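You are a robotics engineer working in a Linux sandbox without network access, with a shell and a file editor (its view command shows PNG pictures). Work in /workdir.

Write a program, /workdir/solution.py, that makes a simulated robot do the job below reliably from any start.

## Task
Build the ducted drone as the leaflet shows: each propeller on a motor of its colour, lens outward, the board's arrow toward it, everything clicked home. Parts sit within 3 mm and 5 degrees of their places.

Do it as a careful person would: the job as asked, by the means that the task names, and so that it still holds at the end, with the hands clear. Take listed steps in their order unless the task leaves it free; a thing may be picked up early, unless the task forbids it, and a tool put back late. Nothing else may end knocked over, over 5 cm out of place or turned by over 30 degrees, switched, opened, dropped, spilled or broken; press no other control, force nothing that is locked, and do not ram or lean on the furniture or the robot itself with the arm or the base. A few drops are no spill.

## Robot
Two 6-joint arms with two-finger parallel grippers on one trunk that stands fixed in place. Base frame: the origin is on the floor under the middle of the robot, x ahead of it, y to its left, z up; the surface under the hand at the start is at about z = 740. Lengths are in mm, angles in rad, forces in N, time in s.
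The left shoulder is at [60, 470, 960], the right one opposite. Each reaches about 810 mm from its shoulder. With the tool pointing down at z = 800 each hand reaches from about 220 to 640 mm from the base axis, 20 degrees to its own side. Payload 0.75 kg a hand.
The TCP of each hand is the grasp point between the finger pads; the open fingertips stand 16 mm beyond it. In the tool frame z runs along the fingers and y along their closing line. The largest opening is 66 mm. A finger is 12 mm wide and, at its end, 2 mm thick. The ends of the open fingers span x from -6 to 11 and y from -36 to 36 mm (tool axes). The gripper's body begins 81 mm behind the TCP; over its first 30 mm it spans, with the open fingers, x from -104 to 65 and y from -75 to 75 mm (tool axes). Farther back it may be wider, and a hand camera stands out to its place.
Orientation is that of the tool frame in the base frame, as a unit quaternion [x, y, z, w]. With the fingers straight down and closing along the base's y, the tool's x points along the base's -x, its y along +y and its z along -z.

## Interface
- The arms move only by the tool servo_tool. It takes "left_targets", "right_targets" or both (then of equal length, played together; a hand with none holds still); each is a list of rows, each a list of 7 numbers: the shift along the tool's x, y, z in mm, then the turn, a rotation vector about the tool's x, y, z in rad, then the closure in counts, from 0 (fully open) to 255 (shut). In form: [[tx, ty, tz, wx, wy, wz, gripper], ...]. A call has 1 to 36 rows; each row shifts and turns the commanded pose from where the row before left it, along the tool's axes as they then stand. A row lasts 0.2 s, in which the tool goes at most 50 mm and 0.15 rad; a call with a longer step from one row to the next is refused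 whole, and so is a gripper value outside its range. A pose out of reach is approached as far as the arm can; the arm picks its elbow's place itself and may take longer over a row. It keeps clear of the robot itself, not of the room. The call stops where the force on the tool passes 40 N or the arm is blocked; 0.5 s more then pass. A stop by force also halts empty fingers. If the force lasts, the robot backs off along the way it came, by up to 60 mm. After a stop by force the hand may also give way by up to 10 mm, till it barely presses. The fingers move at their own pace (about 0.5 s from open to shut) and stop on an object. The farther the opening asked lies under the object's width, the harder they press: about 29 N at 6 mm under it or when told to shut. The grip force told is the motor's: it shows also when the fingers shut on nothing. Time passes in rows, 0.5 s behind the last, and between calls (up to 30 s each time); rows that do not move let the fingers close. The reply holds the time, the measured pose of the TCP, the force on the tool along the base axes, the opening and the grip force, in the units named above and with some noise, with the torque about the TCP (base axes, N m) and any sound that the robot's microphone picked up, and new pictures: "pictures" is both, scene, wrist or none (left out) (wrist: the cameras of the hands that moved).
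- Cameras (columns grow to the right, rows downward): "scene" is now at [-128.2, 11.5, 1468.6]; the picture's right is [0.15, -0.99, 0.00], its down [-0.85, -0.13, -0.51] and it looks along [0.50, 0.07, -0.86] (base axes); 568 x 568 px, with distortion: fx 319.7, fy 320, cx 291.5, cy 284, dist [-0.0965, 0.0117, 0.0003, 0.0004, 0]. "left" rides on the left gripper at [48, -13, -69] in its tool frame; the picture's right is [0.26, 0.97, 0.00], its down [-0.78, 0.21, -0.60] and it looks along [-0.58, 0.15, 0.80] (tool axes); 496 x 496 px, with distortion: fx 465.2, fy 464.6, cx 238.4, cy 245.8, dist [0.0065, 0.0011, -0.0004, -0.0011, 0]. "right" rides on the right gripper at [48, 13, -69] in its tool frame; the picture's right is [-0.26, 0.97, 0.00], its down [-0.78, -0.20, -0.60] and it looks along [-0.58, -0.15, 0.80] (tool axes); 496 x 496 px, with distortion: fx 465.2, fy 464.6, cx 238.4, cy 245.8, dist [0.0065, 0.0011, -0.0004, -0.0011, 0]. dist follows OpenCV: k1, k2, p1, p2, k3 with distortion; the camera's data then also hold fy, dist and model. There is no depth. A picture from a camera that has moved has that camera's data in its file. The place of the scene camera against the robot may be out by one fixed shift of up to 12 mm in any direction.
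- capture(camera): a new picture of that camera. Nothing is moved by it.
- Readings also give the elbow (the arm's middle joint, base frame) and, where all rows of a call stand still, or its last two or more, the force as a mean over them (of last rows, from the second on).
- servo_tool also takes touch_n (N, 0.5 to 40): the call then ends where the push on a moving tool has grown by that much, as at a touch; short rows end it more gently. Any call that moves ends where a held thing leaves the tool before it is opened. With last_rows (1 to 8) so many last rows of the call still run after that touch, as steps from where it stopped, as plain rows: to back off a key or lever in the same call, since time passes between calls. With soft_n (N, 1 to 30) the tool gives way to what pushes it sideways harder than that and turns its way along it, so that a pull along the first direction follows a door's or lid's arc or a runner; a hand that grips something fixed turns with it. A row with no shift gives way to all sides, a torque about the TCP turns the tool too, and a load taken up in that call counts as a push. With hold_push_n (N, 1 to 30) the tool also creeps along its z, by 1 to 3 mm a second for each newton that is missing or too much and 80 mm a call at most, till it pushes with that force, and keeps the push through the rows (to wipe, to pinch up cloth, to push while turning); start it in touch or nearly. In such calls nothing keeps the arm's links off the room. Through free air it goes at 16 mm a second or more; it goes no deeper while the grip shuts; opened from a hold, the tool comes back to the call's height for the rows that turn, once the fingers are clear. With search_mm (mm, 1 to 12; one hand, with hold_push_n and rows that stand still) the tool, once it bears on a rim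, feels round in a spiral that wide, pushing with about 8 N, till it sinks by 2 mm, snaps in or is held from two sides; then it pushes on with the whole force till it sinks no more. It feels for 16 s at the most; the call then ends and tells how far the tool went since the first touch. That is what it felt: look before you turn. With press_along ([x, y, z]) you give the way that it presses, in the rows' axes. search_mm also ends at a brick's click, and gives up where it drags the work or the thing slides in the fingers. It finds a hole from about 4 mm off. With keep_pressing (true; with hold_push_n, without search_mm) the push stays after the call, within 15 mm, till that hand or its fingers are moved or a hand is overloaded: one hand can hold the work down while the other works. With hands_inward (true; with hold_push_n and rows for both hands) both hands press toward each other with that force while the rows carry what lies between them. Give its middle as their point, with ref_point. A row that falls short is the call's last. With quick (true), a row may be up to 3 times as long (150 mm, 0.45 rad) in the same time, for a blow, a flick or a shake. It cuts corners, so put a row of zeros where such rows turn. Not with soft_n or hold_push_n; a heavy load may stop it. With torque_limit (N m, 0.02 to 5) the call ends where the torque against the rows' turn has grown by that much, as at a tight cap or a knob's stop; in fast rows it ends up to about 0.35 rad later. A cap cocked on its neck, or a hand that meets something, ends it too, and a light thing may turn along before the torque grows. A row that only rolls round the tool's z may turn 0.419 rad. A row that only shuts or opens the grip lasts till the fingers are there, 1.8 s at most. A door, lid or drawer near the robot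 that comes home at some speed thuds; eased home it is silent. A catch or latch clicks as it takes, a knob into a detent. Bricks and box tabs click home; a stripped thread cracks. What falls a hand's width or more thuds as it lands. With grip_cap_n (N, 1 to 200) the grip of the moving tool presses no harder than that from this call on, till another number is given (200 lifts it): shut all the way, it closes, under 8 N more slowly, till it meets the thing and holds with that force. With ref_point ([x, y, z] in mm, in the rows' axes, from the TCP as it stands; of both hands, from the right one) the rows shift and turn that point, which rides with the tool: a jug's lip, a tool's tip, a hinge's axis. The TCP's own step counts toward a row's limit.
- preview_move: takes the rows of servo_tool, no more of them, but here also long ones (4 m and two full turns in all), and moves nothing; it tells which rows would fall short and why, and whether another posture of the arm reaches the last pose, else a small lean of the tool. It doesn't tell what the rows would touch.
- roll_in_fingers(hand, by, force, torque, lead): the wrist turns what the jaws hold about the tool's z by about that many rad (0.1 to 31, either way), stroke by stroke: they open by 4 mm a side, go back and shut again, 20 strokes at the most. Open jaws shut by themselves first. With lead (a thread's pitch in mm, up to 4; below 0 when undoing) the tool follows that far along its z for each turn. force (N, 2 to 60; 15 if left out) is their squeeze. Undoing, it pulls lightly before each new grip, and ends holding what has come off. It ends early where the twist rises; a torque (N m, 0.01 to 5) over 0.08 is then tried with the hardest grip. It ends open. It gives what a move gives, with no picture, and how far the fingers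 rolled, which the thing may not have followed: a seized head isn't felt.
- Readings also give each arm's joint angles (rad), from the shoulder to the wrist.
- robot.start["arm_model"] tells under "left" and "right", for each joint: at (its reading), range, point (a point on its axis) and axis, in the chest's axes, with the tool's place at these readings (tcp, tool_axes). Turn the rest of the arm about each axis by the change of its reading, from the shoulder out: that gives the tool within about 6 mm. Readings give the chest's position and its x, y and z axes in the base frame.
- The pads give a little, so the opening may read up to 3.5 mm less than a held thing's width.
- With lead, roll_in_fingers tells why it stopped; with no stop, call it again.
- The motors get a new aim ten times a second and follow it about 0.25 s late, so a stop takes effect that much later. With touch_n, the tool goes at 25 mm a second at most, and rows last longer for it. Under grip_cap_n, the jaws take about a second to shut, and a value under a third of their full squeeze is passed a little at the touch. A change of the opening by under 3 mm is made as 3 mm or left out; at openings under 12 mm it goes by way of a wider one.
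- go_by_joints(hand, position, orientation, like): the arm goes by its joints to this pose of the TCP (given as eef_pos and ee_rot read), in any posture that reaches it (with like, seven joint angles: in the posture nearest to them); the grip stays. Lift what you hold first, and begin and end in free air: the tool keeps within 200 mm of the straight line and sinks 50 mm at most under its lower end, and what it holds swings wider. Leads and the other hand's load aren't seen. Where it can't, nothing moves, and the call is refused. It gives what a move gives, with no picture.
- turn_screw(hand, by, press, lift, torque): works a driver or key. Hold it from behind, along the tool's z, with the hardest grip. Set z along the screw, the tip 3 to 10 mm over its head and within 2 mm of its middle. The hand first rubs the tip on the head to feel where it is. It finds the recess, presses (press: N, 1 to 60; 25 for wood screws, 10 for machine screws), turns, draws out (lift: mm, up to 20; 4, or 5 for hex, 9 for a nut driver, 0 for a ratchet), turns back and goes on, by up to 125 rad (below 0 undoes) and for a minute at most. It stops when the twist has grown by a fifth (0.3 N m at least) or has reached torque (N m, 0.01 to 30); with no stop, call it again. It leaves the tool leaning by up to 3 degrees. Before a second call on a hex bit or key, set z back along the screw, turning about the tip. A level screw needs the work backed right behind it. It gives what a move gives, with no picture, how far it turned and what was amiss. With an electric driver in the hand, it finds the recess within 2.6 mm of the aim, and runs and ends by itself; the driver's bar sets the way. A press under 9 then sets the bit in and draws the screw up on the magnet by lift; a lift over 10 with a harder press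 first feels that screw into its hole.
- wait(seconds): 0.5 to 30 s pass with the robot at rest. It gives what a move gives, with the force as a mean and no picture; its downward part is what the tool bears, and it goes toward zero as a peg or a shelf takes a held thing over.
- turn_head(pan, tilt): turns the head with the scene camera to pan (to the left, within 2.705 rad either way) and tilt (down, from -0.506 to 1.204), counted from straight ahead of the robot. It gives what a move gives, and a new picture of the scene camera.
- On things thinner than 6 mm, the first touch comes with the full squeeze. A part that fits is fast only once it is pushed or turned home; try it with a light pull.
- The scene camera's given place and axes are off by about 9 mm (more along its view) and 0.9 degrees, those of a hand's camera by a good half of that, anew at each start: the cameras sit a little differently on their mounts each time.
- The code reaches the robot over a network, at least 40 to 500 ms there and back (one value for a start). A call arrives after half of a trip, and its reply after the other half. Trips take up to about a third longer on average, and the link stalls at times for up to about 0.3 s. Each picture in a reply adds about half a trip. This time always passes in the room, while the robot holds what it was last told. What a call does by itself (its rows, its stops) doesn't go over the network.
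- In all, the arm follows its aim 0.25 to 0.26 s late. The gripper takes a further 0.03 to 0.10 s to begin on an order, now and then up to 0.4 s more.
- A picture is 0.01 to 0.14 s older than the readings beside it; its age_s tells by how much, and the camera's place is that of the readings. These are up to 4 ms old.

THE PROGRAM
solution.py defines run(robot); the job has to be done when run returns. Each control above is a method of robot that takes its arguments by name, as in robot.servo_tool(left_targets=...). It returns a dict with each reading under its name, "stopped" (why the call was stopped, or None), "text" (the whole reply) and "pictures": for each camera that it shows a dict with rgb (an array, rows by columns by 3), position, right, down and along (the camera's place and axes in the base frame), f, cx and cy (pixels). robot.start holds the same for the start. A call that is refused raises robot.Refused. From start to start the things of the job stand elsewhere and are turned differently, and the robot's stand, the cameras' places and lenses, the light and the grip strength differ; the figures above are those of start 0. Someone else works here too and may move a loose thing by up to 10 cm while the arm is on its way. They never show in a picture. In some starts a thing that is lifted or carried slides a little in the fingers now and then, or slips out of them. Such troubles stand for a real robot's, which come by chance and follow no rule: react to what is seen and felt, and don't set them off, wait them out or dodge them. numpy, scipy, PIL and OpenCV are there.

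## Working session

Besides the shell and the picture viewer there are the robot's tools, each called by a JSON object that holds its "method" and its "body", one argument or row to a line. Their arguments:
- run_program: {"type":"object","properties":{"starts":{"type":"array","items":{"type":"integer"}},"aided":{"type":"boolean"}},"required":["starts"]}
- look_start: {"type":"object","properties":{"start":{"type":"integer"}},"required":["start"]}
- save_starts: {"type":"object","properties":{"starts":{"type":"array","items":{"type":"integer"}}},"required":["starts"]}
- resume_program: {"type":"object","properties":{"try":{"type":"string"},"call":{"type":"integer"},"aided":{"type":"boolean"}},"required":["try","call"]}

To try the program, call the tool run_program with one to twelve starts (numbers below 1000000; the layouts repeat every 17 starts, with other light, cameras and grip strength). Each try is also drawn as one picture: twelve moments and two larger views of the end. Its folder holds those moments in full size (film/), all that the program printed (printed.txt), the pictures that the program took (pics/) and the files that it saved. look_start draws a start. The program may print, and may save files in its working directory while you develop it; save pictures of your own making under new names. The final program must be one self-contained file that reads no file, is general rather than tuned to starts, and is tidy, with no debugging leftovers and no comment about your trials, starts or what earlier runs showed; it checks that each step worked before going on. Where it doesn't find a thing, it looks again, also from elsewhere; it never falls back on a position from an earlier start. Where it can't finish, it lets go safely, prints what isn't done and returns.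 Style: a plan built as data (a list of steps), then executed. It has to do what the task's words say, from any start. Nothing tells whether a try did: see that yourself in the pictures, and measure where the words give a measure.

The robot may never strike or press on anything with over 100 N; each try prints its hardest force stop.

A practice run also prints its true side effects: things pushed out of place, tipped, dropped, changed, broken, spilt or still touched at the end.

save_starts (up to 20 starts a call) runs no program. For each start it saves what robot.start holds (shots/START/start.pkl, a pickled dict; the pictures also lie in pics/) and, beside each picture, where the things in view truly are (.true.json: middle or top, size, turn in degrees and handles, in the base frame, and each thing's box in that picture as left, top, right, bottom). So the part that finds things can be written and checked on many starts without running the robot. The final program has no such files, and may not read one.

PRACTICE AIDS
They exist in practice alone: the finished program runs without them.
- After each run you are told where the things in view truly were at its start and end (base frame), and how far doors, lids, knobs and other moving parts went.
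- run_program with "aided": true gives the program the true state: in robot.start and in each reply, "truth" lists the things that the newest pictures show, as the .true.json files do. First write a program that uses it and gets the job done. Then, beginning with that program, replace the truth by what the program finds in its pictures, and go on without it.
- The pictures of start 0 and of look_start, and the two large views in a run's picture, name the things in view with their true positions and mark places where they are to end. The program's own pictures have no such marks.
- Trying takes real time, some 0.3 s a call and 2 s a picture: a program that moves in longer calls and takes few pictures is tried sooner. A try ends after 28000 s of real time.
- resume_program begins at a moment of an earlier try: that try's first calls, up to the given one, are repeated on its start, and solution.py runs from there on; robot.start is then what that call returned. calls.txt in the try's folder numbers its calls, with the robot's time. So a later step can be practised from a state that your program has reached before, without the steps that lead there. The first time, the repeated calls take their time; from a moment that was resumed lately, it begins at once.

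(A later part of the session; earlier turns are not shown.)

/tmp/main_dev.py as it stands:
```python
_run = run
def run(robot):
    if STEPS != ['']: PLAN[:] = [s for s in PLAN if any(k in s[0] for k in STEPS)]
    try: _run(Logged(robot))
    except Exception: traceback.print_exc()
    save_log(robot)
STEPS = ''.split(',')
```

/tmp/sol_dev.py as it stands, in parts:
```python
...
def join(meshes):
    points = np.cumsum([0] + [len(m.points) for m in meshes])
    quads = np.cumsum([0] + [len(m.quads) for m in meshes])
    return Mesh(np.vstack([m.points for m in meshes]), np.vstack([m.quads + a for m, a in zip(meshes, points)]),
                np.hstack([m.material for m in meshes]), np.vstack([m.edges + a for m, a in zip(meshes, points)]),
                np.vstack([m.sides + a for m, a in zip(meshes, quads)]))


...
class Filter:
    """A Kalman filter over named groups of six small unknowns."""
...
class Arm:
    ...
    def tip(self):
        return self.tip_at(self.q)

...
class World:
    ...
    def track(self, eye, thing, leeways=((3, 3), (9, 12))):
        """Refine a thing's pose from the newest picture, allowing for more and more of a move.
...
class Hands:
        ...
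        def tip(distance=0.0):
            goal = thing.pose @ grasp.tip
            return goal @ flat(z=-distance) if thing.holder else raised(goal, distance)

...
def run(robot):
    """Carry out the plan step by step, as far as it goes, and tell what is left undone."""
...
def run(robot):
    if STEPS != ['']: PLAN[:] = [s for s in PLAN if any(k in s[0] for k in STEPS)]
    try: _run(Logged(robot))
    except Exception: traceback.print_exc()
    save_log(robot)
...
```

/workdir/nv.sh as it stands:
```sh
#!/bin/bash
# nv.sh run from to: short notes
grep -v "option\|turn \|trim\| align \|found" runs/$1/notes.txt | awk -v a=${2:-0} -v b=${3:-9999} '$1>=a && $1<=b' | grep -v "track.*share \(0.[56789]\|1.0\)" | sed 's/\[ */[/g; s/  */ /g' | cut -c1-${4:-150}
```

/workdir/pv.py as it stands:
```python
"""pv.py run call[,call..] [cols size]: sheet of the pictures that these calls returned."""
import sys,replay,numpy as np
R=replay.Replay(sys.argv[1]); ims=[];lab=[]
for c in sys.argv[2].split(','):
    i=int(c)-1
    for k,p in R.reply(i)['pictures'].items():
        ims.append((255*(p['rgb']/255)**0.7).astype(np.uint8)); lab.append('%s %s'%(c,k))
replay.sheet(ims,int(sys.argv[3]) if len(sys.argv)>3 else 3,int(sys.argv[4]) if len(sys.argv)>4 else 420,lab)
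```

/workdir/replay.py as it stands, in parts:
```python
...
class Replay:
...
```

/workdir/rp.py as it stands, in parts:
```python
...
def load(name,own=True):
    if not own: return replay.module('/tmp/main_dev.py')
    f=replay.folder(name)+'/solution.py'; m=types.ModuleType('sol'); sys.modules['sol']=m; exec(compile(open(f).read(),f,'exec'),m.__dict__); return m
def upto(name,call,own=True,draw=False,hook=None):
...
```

{"method": "run_program", "body": {
  "starts": [79,83,90,91,92,93,94,95,96,97,98,99]
}}

```text
start 79: the program ran to its end; ended at 888 s after 341 calls; force stops 0; side effects: none; picture: runs/027_start79/film.png
truly, at the start (base frame, mm): ducted drone chassis middle [568.0, 27.0, 753.0], turned -82.0 degrees; flight board middle [500.0, -213.0, 756.0], turned -92.0 degrees; duct middle [435.0, 375.0, 757.0], turned -96.0 degrees; small green propeller middle [384.0, -219.0, 758.0], turned -92.0 degrees; duct middle [548.0, 382.0, 757.0], turned 7.0 degrees; small pink propeller middle [432.0, -220.0, 758.0], turned -92.0 degrees; duct middle [424.0, 257.0, 757.0], turned -96.0 degrees; small pink propeller middle [381.0, -323.0, 758.0], turned -92.0 degrees; duct middle [541.0, 246.0, 757.0], turned -96.0 degrees; small green propeller middle [429.0, -324.0, 758.0], turned -92.0 degrees; nose camera middle [495.0, -300.0, 758.0], turned 125.0 degrees; tail antenna middle [429.0, -139.0, 748.0], turned -83.0 degrees; canopy middle [599.0, -211.0, 758.0], turned 91.0 degrees; clip-in battery middle [588.0, -303.0, 757.0], turned -19.0 degrees; small parts tray middle [494.0, -274.0, 749.0], turned -92.0 degrees; duct tray middle [488.0, 310.0, 745.0], turned -96.0 degrees
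truly, at the end (base frame, mm): ducted drone chassis middle [406.0, 5.0, 753.0], turned -83.0 degrees; duct middle [367.0, -65.0, 759.0], turned 164.0 degrees; small green propeller middle [352.0, 62.0, 764.0], turned -128.0 degrees; duct middle [461.0, -54.0, 759.0], turned -65.0 degrees; small pink propeller middle [367.0, -65.0, 764.0], turned -130.0 degrees; duct middle [445.0, 73.0, 759.0], turned 180.0 degrees; small pink propeller middle [445.0, 73.0, 764.0], turned -129.0 degrees; duct middle [352.0, 62.0, 759.0], turned -136.0 degrees; small green propeller middle [461.0, -54.0, 764.0], turned 172.0 degrees; nose camera middle [346.0, -3.0, 760.0], turned -83.0 degrees; tail antenna middle [462.0, 11.0, 775.0], turned -9.0 degrees; canopy middle [406.0, 4.0, 760.0], turned 97.0 degrees; clip-in battery middle [407.0, 4.0, 779.0], turned -83.0 degrees; duct tray middle [488.0, 310.0, 745.0], turned -96.0 degrees; small parts tray middle [495.0, -274.0, 749.0], turned -92.0 degrees
The drone is built.

start 83: the program ran to its end; ended at 1841 s after 408 calls; force stops 0; side effects: none; picture: runs/027_start83/film.png
truly, at the start (base frame, mm): ducted drone chassis middle [516.0, 13.0, 753.0], turned 163.0 degrees; flight board middle [445.0, -198.0, 756.0], turned -88.0 degrees; duct middle [392.0, 411.0, 757.0], turned -94.0 degrees; small green propeller middle [330.0, -213.0, 758.0], turned -88.0 degrees; duct middle [509.0, 403.0, 757.0], turned -94.0 degrees; small pink propeller middle [378.0, -211.0, 758.0], turned -88.0 degrees; duct middle [384.0, 293.0, 757.0], turned -94.0 degrees; small pink propeller middle [334.0, -317.0, 758.0], turned -88.0 degrees; duct middle [501.0, 285.0, 757.0], turned -94.0 degrees; small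 green propeller middle [382.0, -315.0, 758.0], turned -88.0 degrees; nose camera middle [444.0, -264.0, 758.0], turned -88.0 degrees; tail antenna middle [454.0, -302.0, 753.0], turned 11.0 degrees; canopy middle [651.0, -228.0, 753.0], turned -167.0 degrees; clip-in battery middle [528.0, -263.0, 757.0], turned 129.0 degrees; small parts tray middle [444.0, -260.0, 749.0], turned -88.0 degrees; duct tray middle [446.0, 348.0, 745.0], turned -94.0 degrees
truly, at the end (base frame, mm): ducted drone chassis middle [351.0, 6.0, 753.0], turned 163.0 degrees; duct middle [276.0, -19.0, 759.0], turned -65.0 degrees; small green propeller middle [276.0, -19.0, 764.0], turned -122.0 degrees; duct middle [304.0, 70.0, 759.0], turned -143.0 degrees; small pink propeller middle [304.0, 70.0, 764.0], turned -123.0 degrees; duct middle [398.0, -58.0, 759.0], turned 139.0 degrees; small pink propeller middle [398.0, -58.0, 764.0], turned -139.0 degrees; duct middle [426.0, 32.0, 759.0], turned 142.0 degrees; small green propeller middle [426.0, 32.0, 764.0], turned -122.0 degrees; nose camera middle [369.0, 64.0, 760.0], turned 162.0 degrees; tail antenna middle [334.0, -47.0, 775.0], turned -102.0 degrees; canopy middle [351.0, 6.0, 760.0], turned 162.0 degrees; clip-in battery middle [351.0, 6.0, 778.0], turned 163.0 degrees; duct tray middle [446.0, 348.0, 745.0], turned -94.0 degrees; small parts tray middle [444.0, -260.0, 749.0], turned -87.0 degrees
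73 Setback on the way to fit the canopy: the canopy is not where it was
80 Setback on the way to fit the canopy: the canopy is not where it was
112 Setback on the way to fit the canopy: the canopy is nowhere to be seen
118 Setback on the way to fit the canopy: the canopy is not where it was
382 Setback on the way to fit the battery: the battery is not where it was
The drone is built.

start 90: the program ran to its end; ended at 972 s after 332 calls; force stops 0; side effects: none; picture: runs/027_start90/film.png
truly, at the start (base frame, mm): ducted drone chassis middle [510.0, -33.0, 753.0], turned -153.0 degrees; flight board middle [458.0, -287.0, 756.0], turned -91.0 degrees; duct middle [394.0, 311.0, 757.0], turned -95.0 degrees; small green propeller middle [342.0, -295.0, 758.0], turned -91.0 degrees; duct middle [512.0, 301.0, 757.0], turned -95.0 degrees; small pink propeller middle [390.0, -296.0, 758.0], turned -91.0 degrees; duct middle [385.0, 193.0, 757.0], turned -95.0 degrees; small pink propeller middle [341.0, -399.0, 758.0], turned -91.0 degrees; duct middle [503.0, 184.0, 757.0], turned -95.0 degrees; small green propeller middle [389.0, -400.0, 758.0], turned -91.0 degrees; nose camera middle [476.0, -346.0, 758.0], turned -79.0 degrees; tail antenna middle [278.0, -259.0, 748.0], turned -174.0 degrees; canopy middle [538.0, -303.0, 758.0], turned -91.0 degrees; clip-in battery middle [562.0, -366.0, 757.0], turned 139.0 degrees; small parts tray middle [453.0, -349.0, 749.0], turned -91.0 degrees; duct tray middle [449.0, 247.0, 745.0], turned -95.0 degrees
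truly, at the end (base frame, mm): ducted drone chassis middle [356.0, 10.0, 753.0], turned 177.0 degrees; duct middle [290.0, -34.0, 759.0], turned 128.0 degrees; small green propeller middle [290.0, -34.0, 764.0], turned -122.0 degrees; duct middle [294.0, 60.0, 759.0], turned -69.0 degrees; small pink propeller middle [418.0, -40.0, 764.0], turned -139.0 degrees; duct middle [418.0, -40.0, 759.0], turned 156.0 degrees; small pink propeller middle [294.0, 60.0, 764.0], turned 56.0 degrees; duct middle [422.0, 54.0, 759.0], turned -54.0 degrees; small green propeller middle [422.0, 54.0, 764.0], turned -123.0 degrees; nose camera middle [359.0, 71.0, 760.0], turned 178.0 degrees; tail antenna middle [353.0, -46.0, 775.0], turned -99.0 degrees; canopy middle [356.0, 10.0, 760.0], turned -3.0 degrees; clip-in battery middle [356.0, 10.0, 778.0], turned 177.0 degrees; small parts tray middle [453.0, -349.0, 749.0], turned -91.0 degrees; duct tray middle [449.0, 247.0, 745.0], turned -95.0 degrees
The drone is built.

start 91: the program ran to its end; ended at 817 s after 331 calls; force stops 0; side effects: none; picture: runs/027_start91/film.png
truly, at the start (base frame, mm): ducted drone chassis middle [479.0, 36.0, 753.0], turned 2.0 degrees; flight board middle [437.0, -189.0, 756.0], turned -88.0 degrees; duct middle [383.0, 373.0, 757.0], turned -86.0 degrees; small green propeller middle [322.0, -202.0, 758.0], turned -88.0 degrees; duct middle [501.0, 381.0, 757.0], turned -86.0 degrees; small pink propeller middle [370.0, -201.0, 758.0], turned -88.0 degrees; duct middle [391.0, 256.0, 757.0], turned -86.0 degrees; small pink propeller middle [325.0, -306.0, 758.0], turned -88.0 degrees; duct middle [509.0, 263.0, 757.0], turned -86.0 degrees; small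 green propeller middle [373.0, -305.0, 758.0], turned -88.0 degrees; nose camera middle [457.0, -274.0, 758.0], turned 180.0 degrees; tail antenna middle [289.0, -329.0, 753.0], turned -179.0 degrees; canopy middle [518.0, -201.0, 758.0], turned -88.0 degrees; clip-in battery middle [548.0, -273.0, 757.0], turned 35.0 degrees; small parts tray middle [435.0, -251.0, 749.0], turned -88.0 degrees; duct tray middle [446.0, 318.0, 745.0], turned -86.0 degrees
truly, at the end (base frame, mm): ducted drone chassis middle [360.0, 10.0, 753.0], turned -2.0 degrees; duct middle [426.0, 55.0, 759.0], turned 167.0 degrees; small green propeller middle [426.0, 55.0, 764.0], turned -121.0 degrees; duct middle [423.0, -39.0, 759.0], turned 106.0 degrees; small pink propeller middle [423.0, -39.0, 764.0], turned -138.0 degrees; duct middle [298.0, 58.0, 759.0], turned -11.0 degrees; small pink propeller middle [298.0, 58.0, 764.0], turned -122.0 degrees; duct middle [295.0, -36.0, 759.0], turned -117.0 degrees; small green propeller middle [295.0, -36.0, 764.0], turned -121.0 degrees; nose camera middle [359.0, -51.0, 760.0], turned -1.0 degrees; tail antenna middle [362.0, 65.0, 775.0], turned 142.0 degrees; canopy middle [360.0, 10.0, 760.0], turned -2.0 degrees; clip-in battery middle [360.0, 9.0, 779.0], turned 178.0 degrees; duct tray middle [446.0, 318.0, 745.0], turned -86.0 degrees; small parts tray middle [434.0, -251.0, 749.0], turned -89.0 degrees
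The drone is built.

start 92: the program ran to its end; ended at 994 s after 348 calls; force stops 0; side effects: none; picture: runs/027_start92/film.png
truly, at the start (base frame, mm): ducted drone chassis middle [537.0, 36.0, 753.0], turned 180.0 degrees; flight board middle [496.0, -164.0, 756.0], turned -95.0 degrees; duct middle [428.0, 390.0, 757.0], turned 172.0 degrees; small green propeller middle [380.0, -164.0, 758.0], turned -95.0 degrees; duct middle [548.0, 373.0, 757.0], turned -100.0 degrees; small pink propeller middle [427.0, -168.0, 758.0], turned -95.0 degrees; duct middle [445.0, 255.0, 757.0], turned -92.0 degrees; small pink propeller middle [370.0, -268.0, 758.0], turned -95.0 degrees; duct middle [563.0, 251.0, 757.0], turned -92.0 degrees; small green propeller middle [418.0, -272.0, 758.0], turned -95.0 degrees; nose camera middle [486.0, -230.0, 758.0], turned -95.0 degrees; tail antenna middle [482.0, -92.0, 748.0], turned -81.0 degrees; canopy middle [574.0, -150.0, 758.0], turned 90.0 degrees; clip-in battery middle [671.0, -134.0, 752.0], turned -15.0 degrees; small parts tray middle [487.0, -226.0, 749.0], turned -95.0 degrees
truly, at the end (base frame, mm): ducted drone chassis middle [373.0, 19.0, 753.0], turned -179.0 degrees; duct middle [309.0, -29.0, 759.0], turned 123.0 degrees; small green propeller middle [309.0, -29.0, 764.0], turned -118.0 degrees; duct middle [307.0, 65.0, 759.0], turned -99.0 degrees; small pink propeller middle [307.0, 65.0, 764.0], turned -135.0 degrees; duct middle [437.0, -27.0, 759.0], turned 153.0 degrees; small pink propeller middle [437.0, -27.0, 764.0], turned -136.0 degrees; duct middle [435.0, 67.0, 759.0], turned 169.0 degrees; small green propeller middle [435.0, 67.0, 764.0], turned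 -134.0 degrees; nose camera middle [371.0, 80.0, 760.0], turned -179.0 degrees; tail antenna middle [373.0, -37.0, 775.0], turned -81.0 degrees; canopy middle [372.0, 19.0, 760.0], turned -179.0 degrees; clip-in battery middle [372.0, 20.0, 778.0], turned 1.0 degrees; duct tray middle [505.0, 312.0, 745.0], turned -92.0 degrees; small parts tray middle [485.0, -226.0, 749.0], turned -95.0 degrees
The drone is built.

start 93: the program ran to its end; ended at 842 s after 355 calls; force stops 0; side effects: none; picture: runs/027_start93/film.png
truly, at the start (base frame, mm): ducted drone chassis middle [516.0, 8.0, 753.0], turned -17.0 degrees; flight board middle [454.0, -200.0, 756.0], turned -90.0 degrees; duct middle [361.0, 354.0, 757.0], turned 97.0 degrees; small green propeller middle [338.0, -210.0, 758.0], turned -90.0 degrees; duct middle [497.0, 366.0, 757.0], turned -86.0 degrees; small pink propeller middle [386.0, -210.0, 758.0], turned -90.0 degrees; duct middle [388.0, 240.0, 757.0], turned -86.0 degrees; small pink propeller middle [338.0, -314.0, 758.0], turned -90.0 degrees; duct middle [506.0, 249.0, 757.0], turned -86.0 degrees; small green propeller middle [386.0, -314.0, 758.0], turned -90.0 degrees; nose camera middle [295.0, -353.0, 754.0], turned 99.0 degrees; tail antenna middle [363.0, -388.0, 748.0], turned -94.0 degrees; canopy middle [666.0, -198.0, 753.0], turned 151.0 degrees; clip-in battery middle [522.0, -317.0, 757.0], turned -68.0 degrees; small parts tray middle [450.0, -262.0, 749.0], turned -90.0 degrees; duct tray middle [443.0, 303.0, 745.0], turned -86.0 degrees
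truly, at the end (base frame, mm): ducted drone chassis middle [362.0, -4.0, 753.0], turned -16.0 degrees; duct middle [436.0, 24.0, 759.0], turned -28.0 degrees; small green propeller middle [436.0, 24.0, 764.0], turned -135.0 degrees; duct middle [410.0, -67.0, 759.0], turned 90.0 degrees; small pink propeller middle [410.0, -67.0, 764.0], turned -137.0 degrees; duct middle [313.0, 59.0, 759.0], turned -109.0 degrees; small pink propeller middle [313.0, 59.0, 764.0], turned -123.0 degrees; duct middle [287.0, -31.0, 759.0], turned 121.0 degrees; small green propeller middle [287.0, -31.0, 764.0], turned -120.0 degrees; nose camera middle [345.0, -62.0, 760.0], turned -16.0 degrees; tail antenna middle [377.0, 50.0, 775.0], turned -47.0 degrees; canopy middle [362.0, -4.0, 760.0], turned -16.0 degrees; clip-in battery middle [362.0, -4.0, 778.0], turned -16.0 degrees; duct tray middle [443.0, 303.0, 745.0], turned -86.0 degrees; small parts tray middle [449.0, -262.0, 749.0], turned -90.0 degrees
64 Setback on the way to fit the canopy: the canopy is not where it was
The drone is built.

start 94: the program ran to its end; ended at 1094 s after 391 calls; force stops 0; side effects: none; picture: runs/027_start94/film.png
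truly, at the start (base frame, mm): ducted drone chassis middle [502.0, 79.0, 753.0], turned -88.0 degrees; flight board middle [441.0, -151.0, 756.0], turned -78.0 degrees; duct middle [394.0, 421.0, 757.0], turned -101.0 degrees; small green propeller middle [330.0, -184.0, 758.0], turned -78.0 degrees; duct middle [509.0, 398.0, 757.0], turned -101.0 degrees; small pink propeller middle [377.0, -174.0, 758.0], turned -78.0 degrees; duct middle [371.0, 305.0, 757.0], turned -101.0 degrees; small pink propeller middle [351.0, -286.0, 758.0], turned -78.0 degrees; duct middle [487.0, 282.0, 757.0], turned -101.0 degrees; small green propeller middle [398.0, -276.0, 758.0], turned -78.0 degrees; nose camera middle [501.0, -230.0, 758.0], turned 27.0 degrees; tail antenna middle [523.0, -281.0, 753.0], turned 1.0 degrees; canopy middle [500.0, -132.0, 758.0], turned 12.0 degrees; clip-in battery middle [612.0, -80.0, 752.0], turned -17.0 degrees; small parts tray middle [450.0, -212.0, 749.0], turned -78.0 degrees; duct tray middle [440.0, 351.0, 745.0], turned -101.0 degrees
truly, at the end (base frame, mm): ducted drone chassis middle [359.0, 5.0, 753.0], turned -73.0 degrees; duct middle [422.0, -43.0, 759.0], turned 111.0 degrees; small green propeller middle [422.0, -43.0, 764.0], turned -133.0 degrees; duct middle [332.0, -70.0, 759.0], turned 163.0 degrees; small pink propeller middle [332.0, -70.0, 764.0], turned -134.0 degrees; duct middle [385.0, 80.0, 759.0], turned 171.0 degrees; small pink propeller middle [385.0, 80.0, 764.0], turned -119.0 degrees; duct middle [295.0, 53.0, 759.0], turned 152.0 degrees; small green propeller middle [295.0, 53.0, 764.0], turned -117.0 degrees; nose camera middle [300.0, -12.0, 760.0], turned -73.0 degrees; tail antenna middle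 [412.0, 21.0, 775.0], turned -32.0 degrees; canopy middle [359.0, 5.0, 760.0], turned -73.0 degrees; clip-in battery middle [359.0, 5.0, 778.0], turned -74.0 degrees; duct tray middle [440.0, 351.0, 745.0], turned -101.0 degrees; small parts tray middle [450.0, -212.0, 749.0], turned -78.0 degrees
198 Setback on the way to fit duct 1: the duct 1 is not where it was
205 Setback on the way to fit duct 1: the left arm cannot reach
237 Setback on the way to fit duct 1: the chassis is not where it was
The drone is built.

start 95: the program ran to its end; ended at 807 s after 322 calls; force stops 0; side effects: none; picture: runs/027_start95/film.png
truly, at the start (base frame, mm): ducted drone chassis middle [467.0, 12.0, 753.0], turned -94.0 degrees; flight board middle [404.0, -200.0, 756.0], turned -90.0 degrees; duct middle [338.0, 374.0, 757.0], turned 6.0 degrees; small green propeller middle [288.0, -210.0, 758.0], turned -90.0 degrees; duct middle [460.0, 361.0, 757.0], turned -90.0 degrees; small pink propeller middle [336.0, -210.0, 758.0], turned -90.0 degrees; duct middle [342.0, 264.0, 757.0], turned 176.0 degrees; small pink propeller middle [288.0, -314.0, 758.0], turned -90.0 degrees; duct middle [461.0, 243.0, 757.0], turned -90.0 degrees; small green propeller middle [336.0, -314.0, 758.0], turned -90.0 degrees; nose camera middle [431.0, -345.0, 758.0], turned -105.0 degrees; tail antenna middle [309.0, -148.0, 752.0], turned -4.0 degrees; canopy middle [484.0, -214.0, 758.0], turned -90.0 degrees; clip-in battery middle [590.0, -172.0, 752.0], turned 32.0 degrees; duct tray middle [401.0, 302.0, 745.0], turned -90.0 degrees; small parts tray middle [400.0, -262.0, 749.0], turned -90.0 degrees
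truly, at the end (base frame, mm): ducted drone chassis middle [314.0, 6.0, 753.0], turned -95.0 degrees; duct middle [355.0, -62.0, 759.0], turned -92.0 degrees; small green propeller middle [355.0, -62.0, 764.0], turned -125.0 degrees; duct middle [261.0, -54.0, 759.0], turned -8.0 degrees; small pink propeller middle [261.0, -54.0, 764.0], turned -127.0 degrees; duct middle [366.0, 65.0, 759.0], turned 155.0 degrees; small pink propeller middle [366.0, 65.0, 764.0], turned 53.0 degrees; duct middle [272.0, 73.0, 759.0], turned 2.0 degrees; small green propeller middle [272.0, 73.0, 764.0], turned -108.0 degrees; nose camera middle [253.0, 11.0, 760.0], turned -95.0 degrees; tail antenna middle [369.0, 1.0, 775.0], turned -136.0 degrees; canopy middle [314.0, 6.0, 760.0], turned -95.0 degrees; clip-in battery middle [314.0, 6.0, 778.0], turned 85.0 degrees; duct tray middle [401.0, 302.0, 745.0], turned -90.0 degrees; small parts tray middle [400.0, -262.0, 749.0], turned -90.0 degrees
The drone is built.

start 96: the program ran to its end; ended at 896 s after 349 calls; force stops 0; side effects: none; picture: runs/027_start96/film.png
truly, at the start (base frame, mm): ducted drone chassis middle [568.0, 27.0, 753.0], turned -82.0 degrees; flight board middle [500.0, -213.0, 756.0], turned -92.0 degrees; duct middle [435.0, 375.0, 757.0], turned -96.0 degrees; small green propeller middle [384.0, -219.0, 758.0], turned -92.0 degrees; duct middle [548.0, 382.0, 757.0], turned 7.0 degrees; small pink propeller middle [432.0, -220.0, 758.0], turned -92.0 degrees; duct middle [423.0, 258.0, 757.0], turned -96.0 degrees; small pink propeller middle [381.0, -323.0, 758.0], turned -92.0 degrees; duct middle [541.0, 246.0, 757.0], turned -96.0 degrees; small green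 propeller middle [429.0, -324.0, 758.0], turned -92.0 degrees; nose camera middle [495.0, -300.0, 758.0], turned 126.0 degrees; tail antenna middle [429.0, -139.0, 748.0], turned -83.0 degrees; canopy middle [599.0, -210.0, 758.0], turned 91.0 degrees; clip-in battery middle [588.0, -303.0, 757.0], turned -19.0 degrees; small parts tray middle [494.0, -274.0, 749.0], turned -92.0 degrees; duct tray middle [488.0, 310.0, 745.0], turned -96.0 degrees
truly, at the end (base frame, mm): ducted drone chassis middle [375.0, -7.0, 753.0], turned -82.0 degrees; duct middle [338.0, -77.0, 759.0], turned 156.0 degrees; small green propeller middle [431.0, -64.0, 764.0], turned -126.0 degrees; duct middle [320.0, 49.0, 759.0], turned -44.0 degrees; small pink propeller middle [338.0, -77.0, 764.0], turned -129.0 degrees; duct middle [413.0, 63.0, 759.0], turned -118.0 degrees; small pink propeller middle [413.0, 63.0, 764.0], turned -112.0 degrees; duct middle [431.0, -64.0, 759.0], turned -180.0 degrees; small green propeller middle [320.0, 49.0, 764.0], turned -111.0 degrees; nose camera middle [315.0, -16.0, 760.0], turned -82.0 degrees; tail antenna middle [431.0, 1.0, 775.0], turned -6.0 degrees; canopy middle [375.0, -7.0, 760.0], turned 98.0 degrees; clip-in battery middle [375.0, -7.0, 778.0], turned -82.0 degrees; duct tray middle [488.0, 310.0, 745.0], turned -96.0 degrees; small parts tray middle [494.0, -275.0, 749.0], turned -91.0 degrees
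The drone is built.

start 97: the program ran to its end; ended at 858 s after 353 calls; force stops 0; side effects: none; picture: runs/027_start97/film.png
truly, at the start (base frame, mm): ducted drone chassis middle [499.0, -38.0, 753.0], turned 180.0 degrees; flight board middle [454.0, -250.0, 756.0], turned -90.0 degrees; duct middle [367.0, 283.0, 757.0], turned -75.0 degrees; small green propeller middle [338.0, -260.0, 758.0], turned -90.0 degrees; duct middle [481.0, 313.0, 757.0], turned -75.0 degrees; small pink propeller middle [386.0, -260.0, 758.0], turned -90.0 degrees; duct middle [397.0, 169.0, 757.0], turned -75.0 degrees; small pink propeller middle [338.0, -364.0, 758.0], turned -90.0 degrees; duct middle [512.0, 199.0, 757.0], turned -75.0 degrees; small green propeller middle [386.0, -364.0, 758.0], turned -90.0 degrees; nose camera middle [502.0, -310.0, 758.0], turned -69.0 degrees; tail antenna middle [512.0, -437.0, 748.0], turned -97.0 degrees; canopy middle [537.0, -245.0, 758.0], turned 77.0 degrees; clip-in battery middle [660.0, -268.0, 752.0], turned -15.0 degrees; small parts tray middle [450.0, -312.0, 749.0], turned -90.0 degrees; duct tray middle [439.0, 241.0, 745.0], turned -75.0 degrees
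truly, at the end (base frame, mm): ducted drone chassis middle [342.0, -8.0, 753.0], turned 178.0 degrees; duct middle [276.0, -53.0, 759.0], turned 173.0 degrees; small green propeller middle [276.0, -53.0, 764.0], turned -122.0 degrees; duct middle [279.0, 41.0, 759.0], turned -33.0 degrees; small pink propeller middle [279.0, 41.0, 764.0], turned -108.0 degrees; duct middle [404.0, -57.0, 759.0], turned 147.0 degrees; small pink propeller middle [404.0, -57.0, 764.0], turned -124.0 degrees; duct middle [407.0, 37.0, 759.0], turned 176.0 degrees; small green propeller middle [407.0, 37.0, 764.0], turned -122.0 degrees; nose camera middle [344.0, 53.0, 760.0], turned 179.0 degrees; tail antenna middle [340.0, -64.0, 775.0], turned -19.0 degrees; canopy middle [342.0, -8.0, 760.0], turned 178.0 degrees; clip-in battery middle [342.0, -8.0, 778.0], turned -2.0 degrees; small parts tray middle [451.0, -311.0, 749.0], turned -90.0 degrees; duct tray middle [439.0, 241.0, 745.0], turned -75.0 degrees
The drone is built.

start 98: the program ran to its end; ended at 572 s after 214 calls; force stops 0; side effects: none; picture: runs/027_start98/film.png
truly, at the start (base frame, mm): ducted drone chassis middle [532.0, 47.0, 753.0], turned 16.0 degrees; flight board middle [454.0, -150.0, 756.0], turned -90.0 degrees; duct middle [378.0, 394.0, 757.0], turned -87.0 degrees; small green propeller middle [338.0, -160.0, 758.0], turned -90.0 degrees; duct middle [496.0, 400.0, 757.0], turned -87.0 degrees; small pink propeller middle [386.0, -160.0, 758.0], turned -90.0 degrees; duct middle [384.0, 276.0, 757.0], turned -87.0 degrees; small pink propeller middle [338.0, -264.0, 758.0], turned -90.0 degrees; duct middle [502.0, 282.0, 757.0], turned -87.0 degrees; small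 green propeller middle [386.0, -264.0, 758.0], turned -90.0 degrees; nose camera middle [468.0, -219.0, 758.0], turned -110.0 degrees; tail antenna middle [293.0, -111.0, 748.0], turned 175.0 degrees; canopy middle [534.0, -164.0, 758.0], turned -90.0 degrees; clip-in battery middle [713.0, -215.0, 752.0], turned 16.0 degrees; small parts tray middle [450.0, -212.0, 749.0], turned -90.0 degrees; duct tray middle [440.0, 338.0, 745.0], turned -87.0 degrees
truly, at the end (base frame, mm): ducted drone chassis middle [343.0, 33.0, 753.0], turned -13.0 degrees; duct middle [378.0, 394.0, 757.0], turned -87.0 degrees; small green propeller middle [338.0, -160.0, 758.0], turned -90.0 degrees; duct middle [496.0, 400.0, 757.0], turned -87.0 degrees; small pink propeller middle [386.0, -160.0, 758.0], turned -90.0 degrees; duct middle [384.0, 276.0, 757.0], turned -87.0 degrees; small pink propeller middle [338.0, -264.0, 758.0], turned -90.0 degrees; duct middle [502.0, 282.0, 757.0], turned -87.0 degrees; small green propeller middle [386.0, -264.0, 758.0], turned -90.0 degrees; nose camera middle [330.0, -26.0, 760.0], turned -13.0 degrees; tail antenna middle [487.0, -399.0, 748.0], turned 87.0 degrees; canopy middle [343.0, 33.0, 760.0], turned -13.0 degrees; clip-in battery middle [713.0, -215.0, 752.0], turned 16.0 degrees; duct tray middle [440.0, 338.0, 745.0], turned -87.0 degrees; small parts tray middle [450.0, -212.0, 749.0], turned -90.0 degrees
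14 Setback on the way to slide the chassis within easy reach: the chassis is not where it was
41 Setback on the way to fit the flight board: the chassis is not where it was
119 Setback on the way to fit the antenna: the antenna is not where it was
128 Setback on the way to fit the antenna: the antenna is not where it was
137 Setback on the way to fit the antenna: the antenna is not where it was
158 Setback on the way to fit the antenna: the antenna is not where it was
167 Setback on the way to fit the antenna: the antenna is not where it was
176 Setback on the way to fit the antenna: the antenna is not where it was
199 Setback on the way to fit the antenna: the antenna is not where it was
208 Setback on the way to fit the antenna: the antenna is not where it was
Not done: fit the antenna; fit pink propeller 1; fit green propeller 1; fit green propeller 2; fit pink propeller 2; fit duct 1; fit duct 2; fit duct 3; fit duct 4; fit the battery

start 99: the program ran to its end; ended at 1201 s after 423 calls; force stops 0; side effects: none; picture: runs/027_start99/film.png
truly, at the start (base frame, mm): ducted drone chassis middle [481.0, -10.0, 753.0], turned -99.0 degrees; flight board middle [454.0, -200.0, 756.0], turned -90.0 degrees; duct middle [387.0, 328.0, 757.0], turned -87.0 degrees; small green propeller middle [338.0, -210.0, 758.0], turned -90.0 degrees; duct middle [505.0, 333.0, 757.0], turned -87.0 degrees; small pink propeller middle [386.0, -210.0, 758.0], turned -90.0 degrees; duct middle [372.0, 209.0, 757.0], turned -117.0 degrees; small pink propeller middle [338.0, -314.0, 758.0], turned -90.0 degrees; duct middle [510.0, 216.0, 757.0], turned -87.0 degrees; small green propeller middle [386.0, -314.0, 758.0], turned -90.0 degrees; nose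 camera middle [282.0, -271.0, 753.0], turned -144.0 degrees; tail antenna middle [474.0, -387.0, 748.0], turned -111.0 degrees; canopy middle [541.0, -290.0, 758.0], turned -37.0 degrees; clip-in battery middle [711.0, -300.0, 752.0], turned 111.0 degrees; small parts tray middle [450.0, -262.0, 749.0], turned -90.0 degrees; duct tray middle [448.0, 272.0, 745.0], turned -87.0 degrees
truly, at the end (base frame, mm): ducted drone chassis middle [376.0, 14.0, 753.0], turned -72.0 degrees; duct middle [441.0, -34.0, 759.0], turned 155.0 degrees; small green propeller middle [441.0, -34.0, 764.0], turned -131.0 degrees; duct middle [351.0, -62.0, 759.0], turned -145.0 degrees; small pink propeller middle [351.0, -62.0, 764.0], turned -134.0 degrees; duct middle [402.0, 88.0, 759.0], turned -178.0 degrees; small pink propeller middle [402.0, 88.0, 764.0], turned 47.0 degrees; duct middle [312.0, 60.0, 759.0], turned -111.0 degrees; small green propeller middle [312.0, 60.0, 764.0], turned -116.0 degrees; nose camera middle [319.0, -5.0, 760.0], turned -72.0 degrees; tail antenna middle [430.0, 30.0, 775.0], turned 36.0 degrees; canopy middle [376.0, 13.0, 760.0], turned -72.0 degrees; clip-in battery middle [376.0, 13.0, 778.0], turned 108.0 degrees; small parts tray middle [450.0, -262.0, 749.0], turned -90.0 degrees; duct tray middle [448.0, 272.0, 745.0], turned -87.0 degrees
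395 Setback on the way to fit the battery: the battery does not go into its seat
The drone is built.
```

```bash
cd /workdir && ./nv.sh 027_start98 95 180 175 | grep -v "trim\|option" | cut -c1-175 | grep -v "track .* \(duct\|pink\|green\|parts\|battery\|duct tray\)"
```

```text
100 went to 0.00 [-0.08 0.11 0.1 -0.52 0.03 8.92] [-0.5 -0.4 1.2]
101 went to 0.00 [-0.08 0.17 0.1 0.46 -0.19 1.1 ] [-4.7 -6.7 5.8]
102 pressed 11 [326.6 45.14 760.13] [0.9 0.8 14.5] 37.10
103 TEXT heard: snap
103 pressed 17 [326.3 44.34 759.13] [7.3 11. 18.7] 37.10
106 checked [0. -0.19 0.07 -0.04 0.01 0.04]
106 STEP fit the antenna time 329
106 taking antenna 28.07 right
112 grip antenna gap 3.20 off [-1.33 0.07 0.36 0.92 0.83 0.57]
114 meeting (330.0 70.0 870.0) yaw 60.0 tilt 60.0
116 track left antenna share 0.04 hits 1 odd 0.1 blur 17/1 [0.01 0.08 0.07 0.79 -0.59 0. ] (327.9 69.7 868.8) yaw 60.1 tilt 60.1
116 track left antenna share 0.04 hits 1 odd 0.1 blur 19/3 [0.11 0.1 0.08 0.74 -0.62 -0.06] (327.9 69.7 868.9) yaw 60.1 tilt 60.2
119 SETBACK the antenna is not where it was 
123 meeting (330.0 70.0 870.0) yaw 60.0 tilt 60.0
125 track left antenna share 0.00 hits 0 odd 0.0 blur 17/1 [0. 0. 0. 0. 0. -0.] (332.1 69.6 869.7) yaw 60.2 tilt 60.0
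125 track left antenna share 0.00 hits 0 odd 0.0 blur 18/3 [0. 0. 0. 0. 0. -0.] (332.1 69.6 869.7) yaw 60.2 tilt 60.0
128 SETBACK the antenna is not where it was 
132 meeting (330.0 70.0 870.0) yaw 60.0 tilt 60.0
134 track left antenna share 0.00 hits 0 odd 0.0 blur 17/1 [0. 0. 0. -0. -0. 0.] (330.8 69.6 869.1) yaw 60.0 tilt 60.1
134 track left antenna share 0.00 hits 0 odd 0.0 blur 18/3 [0. 0. 0. 0. -0.01 -0. ] (330.8 69.5 869.1) yaw 60.0 tilt 60.1
137 SETBACK the antenna is not where it was 
147 taking antenna 0.24 right
151 grip antenna gap 3.20 off [-0.08 -0.28 -0.06 0.23 -0.39 0.09]
153 meeting (330.0 70.0 870.0) yaw 60.0 tilt 45.0
155 track left antenna share 0.00 hits 0 odd 0.0 blur 16/1 [0. -0. -0. -0. 0. -0.] (328.4 67.2 865.4) yaw 60.1 tilt 45.9
155 track left antenna share 0.00 hits 0 odd 0.0 blur 17/3 [0. -0. -0. -0. 0. -0.] (328.4 67.2 865.4) yaw 60.1 tilt 45.9
158 SETBACK the antenna is not where it was 
162 meeting (330.0 70.0 870.0) yaw 60.0 tilt 45.0
164 track left antenna share 0.00 hits 0 odd 0.0 blur 16/1 [0. 0. -0. -0. -0. -0.] (327.8 69.5 866.6) yaw 59.6 tilt 45.6
164 track left antenna share 0.00 hits 0 odd 0.0 blur 17/3 [0. -0. -0. -0. -0. -0.] (327.8 69.5 866.6) yaw 59.6 tilt 45.6
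164 track left antenna share 0.00 hits 0 odd 0.0 blur 27/7 [-0. -0. -0. -0. -0. 0.] (327.8 69.5 866.6) yaw 59.6 tilt 45.6
167 SETBACK the antenna is not where it was 
171 meeting (330.0 70.0 870.0) yaw 60.0 tilt 45.0
173 track left antenna share 0.00 hits 0 odd 0.0 blur 16/1 [0. -0. -0. 0. -0. -0.] (328.9 70.4 871.1) yaw 59.5 tilt 45.0
173 track left antenna share 0.00 hits 0 odd 0.0 blur 17/3 [0. 0. -0. 0. -0. -0.] (328.9 70.4 871.1) yaw 59.5 tilt 45.0
173 track left antenna share 0.39 hits 36 odd 47.4 blur 27/21 [1.81 2.39 7.98 -29.85 9.45 -1.29] (356.4 64.5 871.8) yaw 50.1 tilt 46.9
176 SETBACK the antenna is not where it was 
```

```bash
cd /workdir && sed -n '/^106 STEP/,/^123 meeting/p' runs/027_start98/notes.txt | cut -c1-190 | grep -v "trim"; head -30 runs/027_start98/notes.txt | grep -i "calib" | cut -c1-200; python pv.py 027_start98 115,116,125,155,173,112 3 400
```

```text
106 STEP fit the antenna time 329
106 taking antenna 28.07 right
107    track right right fingers share 0.96 hits 178 odd 0.4 blur 0/0 [-0.    0.23 -0.08 -0.01  0.01 -0.04] (282.5 -106.2 812.3) yaw -90.8 tilt 164.2
107    track right antenna share 1.00 hits 98 odd 0.1 blur 7/1 [ 0.22  0.47  0.57 -0.33  0.4  -0.02] (280.8 -128.5 746.7) yaw 87.2 tilt 89.6
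108    track right antenna share 0.96 hits 159 odd 1.1 blur 4/1 [ 0.29 -0.46 -0.23  0.04  0.55 -1.15] (280.0 -129.1 747.8) yaw 87.0 tilt 90.0
109    track right antenna share 0.89 hits 163 odd 1.6 blur 4/1 [ 0.28 -0.73 -0.72  0.31 -0.19 -0.94] (279.6 -129.5 747.9) yaw 87.0 tilt 90.5
111    track right antenna share 0.87 hits 173 odd 0.5 blur 0/0 [ 0.04 -0.18  0.06 -0.1   0.12 -0.2 ] (280.1 -129.2 748.0) yaw 86.9 tilt 90.4
111   align [ 0.02 -1.11  0.14 -0.18  1.04  0.61]
112 grip antenna gap 3.20 off [-1.33  0.07  0.36  0.92  0.83  0.57]
114    track right antenna share 1.00 hits 68 odd 0.3 blur 8/3 [-0.81 -0.39  0.61 -0.21 -0.09 -0.04] (279.3 -128.5 790.1) yaw 86.5 tilt 90.0
114 meeting (330.0 70.0 870.0) yaw 60.0 tilt 60.0
115    track right antenna share 0.97 hits 84 odd 0.3 blur 0/0 [ 0.    0.09 -0.27  0.1  -0.05  0.13] (328.8 70.0 868.4) yaw 60.3 tilt 60.0
116    track left left fingers share 0.60 hits 104 odd 0.4 blur 0/0 [ 0.16  0.05 -0.25  0.01 -0.   -0.  ] (372.2 150.8 922.0) yaw -119.6 tilt 120.3
116    track left antenna share 0.04 hits 1 odd 0.1 blur 17/1 [ 0.01  0.08  0.07  0.79 -0.59  0.  ] (327.9 69.7 868.8) yaw 60.1 tilt 60.1
116    track left antenna share 0.04 hits 1 odd 0.1 blur 19/3 [ 0.11  0.1   0.08  0.74 -0.62 -0.06] (327.9 69.7 868.9) yaw 60.1 tilt 60.2
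116    track left antenna share 0.75 hits 48 odd 48.4 blur 28/17 [ -2.11  -0.59   3.16 -31.32   3.03  -2.45] (358.2 62.3 862.2) yaw 58.1 tilt 58.3
119 SETBACK the antenna is not where it was 
123 meeting (330.0 70.0 870.0) yaw 60.0 tilt 60.0
  0    calibrate right right fingers share 0.99 hits 202 odd 3.1 blur 32/27 [ 0.07  0.76 -0.19 -1.58 -0.99 -6.28] (374.5 -170.4 980.7) yaw -179.4 tilt 179.5
  1    calibrate left left fingers share 0.98 hits 179 odd 2.5 blur 31/23 [ 0.15  0.14 -0.5  -2.82  3.12 -0.71] (324.1 139.7 1010.5) yaw -179.6 tilt 179.3
```

View /workdir/v/m.png

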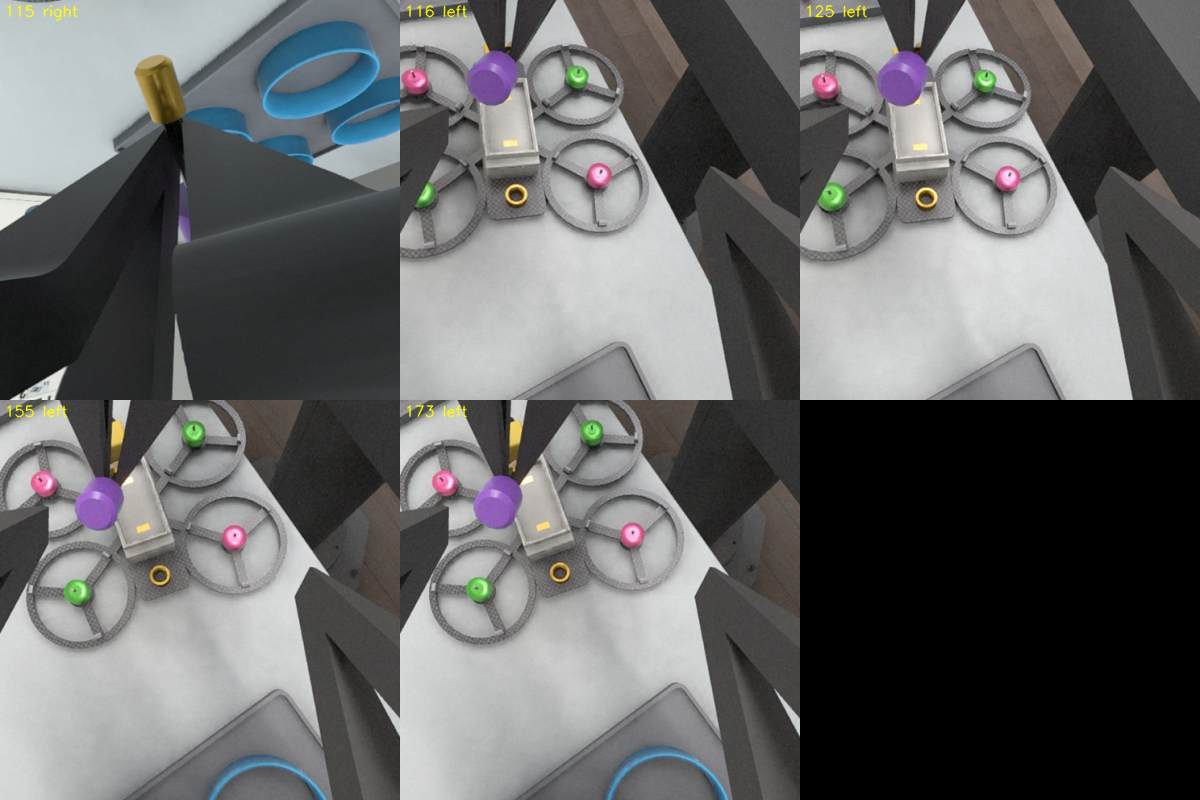

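```bash
cd /workdir && ./nv.sh 027_start98 0 50 175 | grep -v "trim\|option" | cut -c1-165 | grep "left\|head\|SETB\|chassis" | head -70; cat > t30.py <<'EOF'
import rp,replay,sys,numpy as np
name,call=sys.argv[1],int(sys.argv[2])
S,b=rp.upto(name,call); w=b.world; B=w.beliefs
for k in B.slots:
    if k.split()[0] in('left','right') and 'fingers' not in k:
        sc=np.full(6,57.3) if 'joints' in k else S.DEG
        print(k,B[k]*sc,'+-',np.sqrt(np.diag(B.P)[B.slots[k]])*sc)
for a in w.arms:
    print(a.side,a.q,a.tip[:3,3])
    if a.picture.fresh or 1:
        for t in w.chassis,w.things['duct tray']:
            w.track(a,t,((3,3),(9,12),(20,40)))
print('\n'.join(S.NOTES[-12:]))
EOF
python t30.py 027_start98 116 | cut -c1-170
```

```text
 1 calibrate left left fingers share 0.98 hits 179 odd 2.5 blur 31/23 [0.15 0.14 -0.5 -2.82 3.12 -0.71] (324.1 139.7 1010.5) yaw -179.6 tilt 179.3
 11 STEP slide the chassis within easy reach time 48
 11 workplace (360.0 30.0 740.0) yaw -101.6 tilt 0.0 left cost 17 from 659 free 14
 14 track left chassis share 0.08 hits 73 odd 2.8 blur 4/1 [-0.03 0.04 -0.39 0.11 -1.1 -0.55] (514.0 66.3 739.8) yaw -70.9 tilt 0.2
 14 track left chassis share 0.09 hits 99 odd 26.2 blur 15/27 [0.62 -3.09 3.67 5.26 -8.06 1.24] (512.2 73.0 734.3) yaw -76.0 tilt 0.7
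 14 track left chassis share 0.20 hits 159 odd 71.6 blur 55/121 [1.43 2.78 1.02 -6.31 -40.84 -17.53] (473.7 80.5 729.7) yaw -70.3 tilt 3.2
 14 SETBACK the chassis is not where it was 
 18 workplace (360.0 30.0 740.0) yaw -100.9 tilt 0.0 left cost 17 from 570 free 14
 27 grip chassis gap 16.90 off [-0.17 -0.11 -0.12 0.26 0.77 0.11]
 41 track right chassis share 0.17 hits 60 odd 36.2 blur 12/5 [0.14 0.33 -0.23 -8.84 -9.54 -4.58] (363.8 17.4 736.4) yaw -100.5 tilt 0.1
 41 track right chassis share 0.17 hits 51 odd 13.7 blur 19/21 [-0.04 -1.02 0.88 -9.05 -8.59 -7.3 ] (363.6 16.1 739.0) yaw -102.2 tilt 0.1
 41 track right chassis share 0.22 hits 50 odd 4.2 blur 58/99 [0.29 7.95 -8.33 -7.26 -13.53 -13.7 ] (358.5 9.6 740.1) yaw -89.4 tilt 0.3
 41 SETBACK the chassis is not where it was 
 47 workplace (360.0 30.0 740.0) yaw -101.9 tilt 0.0 left cost 17 from 15 free 8
14 Setback on the way to slide the chassis within easy reach: the chassis is not where it was
41 Setback on the way to fit the flight board: the chassis is not where it was
left joints [ 1.22  0.42 -0.6  -1.9  -2.44 -3.72] +- [0.34 0.42 0.73 0.66 0.76 0.98]
left tool [ 0.23  0.35 -0.12 -0.38  1.12  0.33] +- [0.59 0.52 0.69 1.7  1.92 1.88]
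left drift [0. 0. 0. 0. 0. 0.] +- [0.35 0.35 0.35 1.   1.   1.  ]
left mount [-0.06 -0.05  0.27  2.88 -3.22  0.83] +- [0.22 0.2  0.18 0.34 0.35 0.16]
right joints [ 3.43  0.35 -0.49 -3.22 -0.87  1.68] +- [0.14 0.23 0.36 0.28 0.37 0.76]
right tool [0.33 0.38 0.01 0.64 0.16 0.62] +- [0.29 0.28 0.69 0.79 0.83 1.19]
right drift [-0.02  0.01 -0.01 -0.07 -0.01  0.19] +- [0.35 0.35 0.35 0.98 0.98 0.99]
right mount [-0.04 -0.56  0.11  2.37  0.91  6.4 ] +- [0.12 0.12 0.12 0.19 0.19 0.09]
right [1.05 0.6  1.4  0.04 0.51 0.02] [338.65  87.26 876.36]
left [-0.39  0.46  1.71 -1.01  1.43 -0.9 ] [372.15 150.81 922.04]
116    track left antenna share 0.04 hits 1 odd 0.1 blur 17/1 [ 0.01  0.08  0.07  0.79 -0.59  0.  ] (327.9 69.7 868.8) yaw 60.1 tilt 60.1
116    track left antenna share 0.04 hits 1 odd 0.1 blur 19/3 [ 0.11  0.1   0.08  0.74 -0.62 -0.06] (327.9 69.7 868.9) yaw 60.1 tilt 60.2
116    track left antenna share 0.75 hits 48 odd 48.4 blur 28/17 [ -2.11  -0.59   3.16 -31.32   3.03  -2.45] (358.2 62.3 862.2) yaw 58.1 tilt 58.3
116    track right duct tray share 0.84 hits 94 odd 3.9 blur 7/5 [ 0.18  1.24 -0.27  8.17 -1.25 -2.83] (409.0 354.5 741.1) yaw 5.4 tilt 0.1
116    track left chassis share 0.37 hits 242 odd 72.0 blur 11/3 [ -1.36  -1.89   1.25 -28.63   2.82  -0.29] (353.7 36.8 733.2) yaw -101.2 tilt 2.6
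116    track left chassis share 0.64 hits 492 odd 44.4 blur 13/7 [ -0.65   1.24   0.4  -28.45   1.85  -1.29] (352.9 36.5 734.5) yaw -101.5 tilt 1.1
116    track left chassis share 0.46 hits 321 odd 8.8 blur 28/33 [ -1.21  -0.21   0.7  -29.05   2.14   0.75] (353.2 35.9 732.5) yaw -101.3 tilt 1.2
116    track left chassis share 0.46 hits 330 odd 4.1 blur 88/99 [ -1.2   -0.22   0.71 -29.08   2.13   0.91] (353.2 35.9 732.3) yaw -101.3 tilt 1.2
116    track left duct tray share 0.42 hits 37 odd 3.7 blur 12/1 [ 0.73 -0.12  1.12 -7.46 -5.85  0.81] (417.0 344.8 739.9) yaw 4.1 tilt 1.1
116    track left duct tray share 0.42 hits 37 odd 2.4 blur 19/3 [ 0.46  0.01  1.06 -6.08 -6.27  1.62] (415.3 344.7 739.6) yaw 4.0 tilt 0.8
116    track left duct tray share 0.58 hits 38 odd 4.3 blur 50/7 [  0.81  -1.44  -2.29 -26.3    6.15  -8.45] (440.4 350.9 739.8) yaw 7.7 tilt 0.5
116    track left duct tray share 0.56 hits 35 odd 0.5 blur 137/33 [  0.72  -1.22  -2.67 -25.89   6.07  -8.45] (440.0 351.0 739.9) yaw 7.9 tilt 0.2
```

```bash
cd /workdir && cat > t31.py <<'EOF'
import rp,replay,sys,numpy as np
name,call=sys.argv[1],int(sys.argv[2])
S=rp.load(name,len(sys.argv)<4); R=replay.Replay(name,call)
upd=S.Filter.update
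def update(self,H,noise,info,residual):
    before={s:self[s+' joints'].copy() for s in('left','right')}
    upd(self,H,noise,info,residual)
    for s in before:
        d=(self[s+' joints']-before[s])*57.3
        if np.abs(d).max()>0.25: print(len(S.CALLS),s,S.DEBUG['thing'].name,'share %.2f odd %.1f'%(S.DEBUG['result'].share,S.DEBUG['odd']),self[s+' joints']*57.3,'+-',np.sqrt(np.diag(self.P)[self.slots[s+' joints']])[:3]*57.3)
S.Filter.update=update
try: S.run(R)
except replay.Done: pass
EOF
python t31.py 027_start98 117 | cut -c1-170; ./nv.sh 027_start98 0 19 175 | grep -v "trim\|option" | cut -c1-165 | grep "found\|chassis\|tray"
```

```text
4 right battery share 1.00 odd 1.8 [ 0.01  0.05 -0.03 -1.3  -0.59 -2.3 ] +- [0.97 0.58 0.87]
5 right battery share 0.99 odd 0.7 [ 0.04  0.12 -0.04 -1.54 -1.   -1.25] +- [0.97 0.55 0.87]
6 right parts tray share 0.82 odd 3.0 [ 0.26  0.28 -0.35 -2.16 -0.9  -0.17] +- [0.81 0.49 0.84]
6 right chassis share 0.93 odd 6.4 [ 0.79  0.27 -0.25 -2.89 -1.03  0.46] +- [0.74 0.49 0.84]
7 right parts tray share 0.91 odd 13.4 [ 0.21 -0.18  0.49 -2.97 -1.17 -0.53] +- [0.71 0.46 0.8 ]
7 right flight board share 1.00 odd 13.6 [ 0.66  0.24 -0.03 -2.64 -1.71  1.05] +- [0.7  0.45 0.79]
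11 right parts tray share 0.88 odd 11.9 [ 1.24  0.3  -0.13 -2.62 -1.43  0.83] +- [0.61 0.34 0.59]
11 right flight board share 1.00 odd 16.5 [ 2.1   0.22  0.15 -2.48 -1.52  0.7 ] +- [0.57 0.34 0.59]
13 left chassis share 0.91 odd 7.4 [ 0.89  0.43 -0.53 -1.52 -2.29 -5.6 ] +- [0.43 0.48 0.83]
13 right chassis share 0.91 odd 7.4 [ 2.81  0.19  0.17 -2.29 -1.47  0.53] +- [0.45 0.33 0.57]
14 Setback on the way to slide the chassis within easy reach: the chassis is not where it was
19 left chassis share 0.89 odd 10.4 [ 1.17  0.42 -0.64 -1.74 -2.16 -3.94] +- [0.39 0.46 0.8 ]
33 right flight board share 0.99 odd 2.0 [ 3.08  0.23  0.   -2.67 -1.71  1.09] +- [0.35 0.31 0.56]
41 Setback on the way to fit the flight board: the chassis is not where it was
 10 track right parts tray share 0.48 hits 104 odd 16.0 blur 7/3 [-0.04 0.43 0.49 6. 0.94 1.05] (400.6 -209.8 739.3) yaw 179.7 tilt 0.6
 11 STEP slide the chassis within easy reach time 48
 14 track left chassis share 0.08 hits 73 odd 2.8 blur 4/1 [-0.03 0.04 -0.39 0.11 -1.1 -0.55] (514.0 66.3 739.8) yaw -70.9 tilt 0.2
 14 track left chassis share 0.09 hits 99 odd 26.2 blur 15/27 [0.62 -3.09 3.67 5.26 -8.06 1.24] (512.2 73.0 734.3) yaw -76.0 tilt 0.7
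 14 track left chassis share 0.20 hits 159 odd 71.6 blur 55/121 [1.43 2.78 1.02 -6.31 -40.84 -17.53] (473.7 80.5 729.7) yaw -70.3 tilt 3.2
 14 SETBACK the chassis is not where it was 
```

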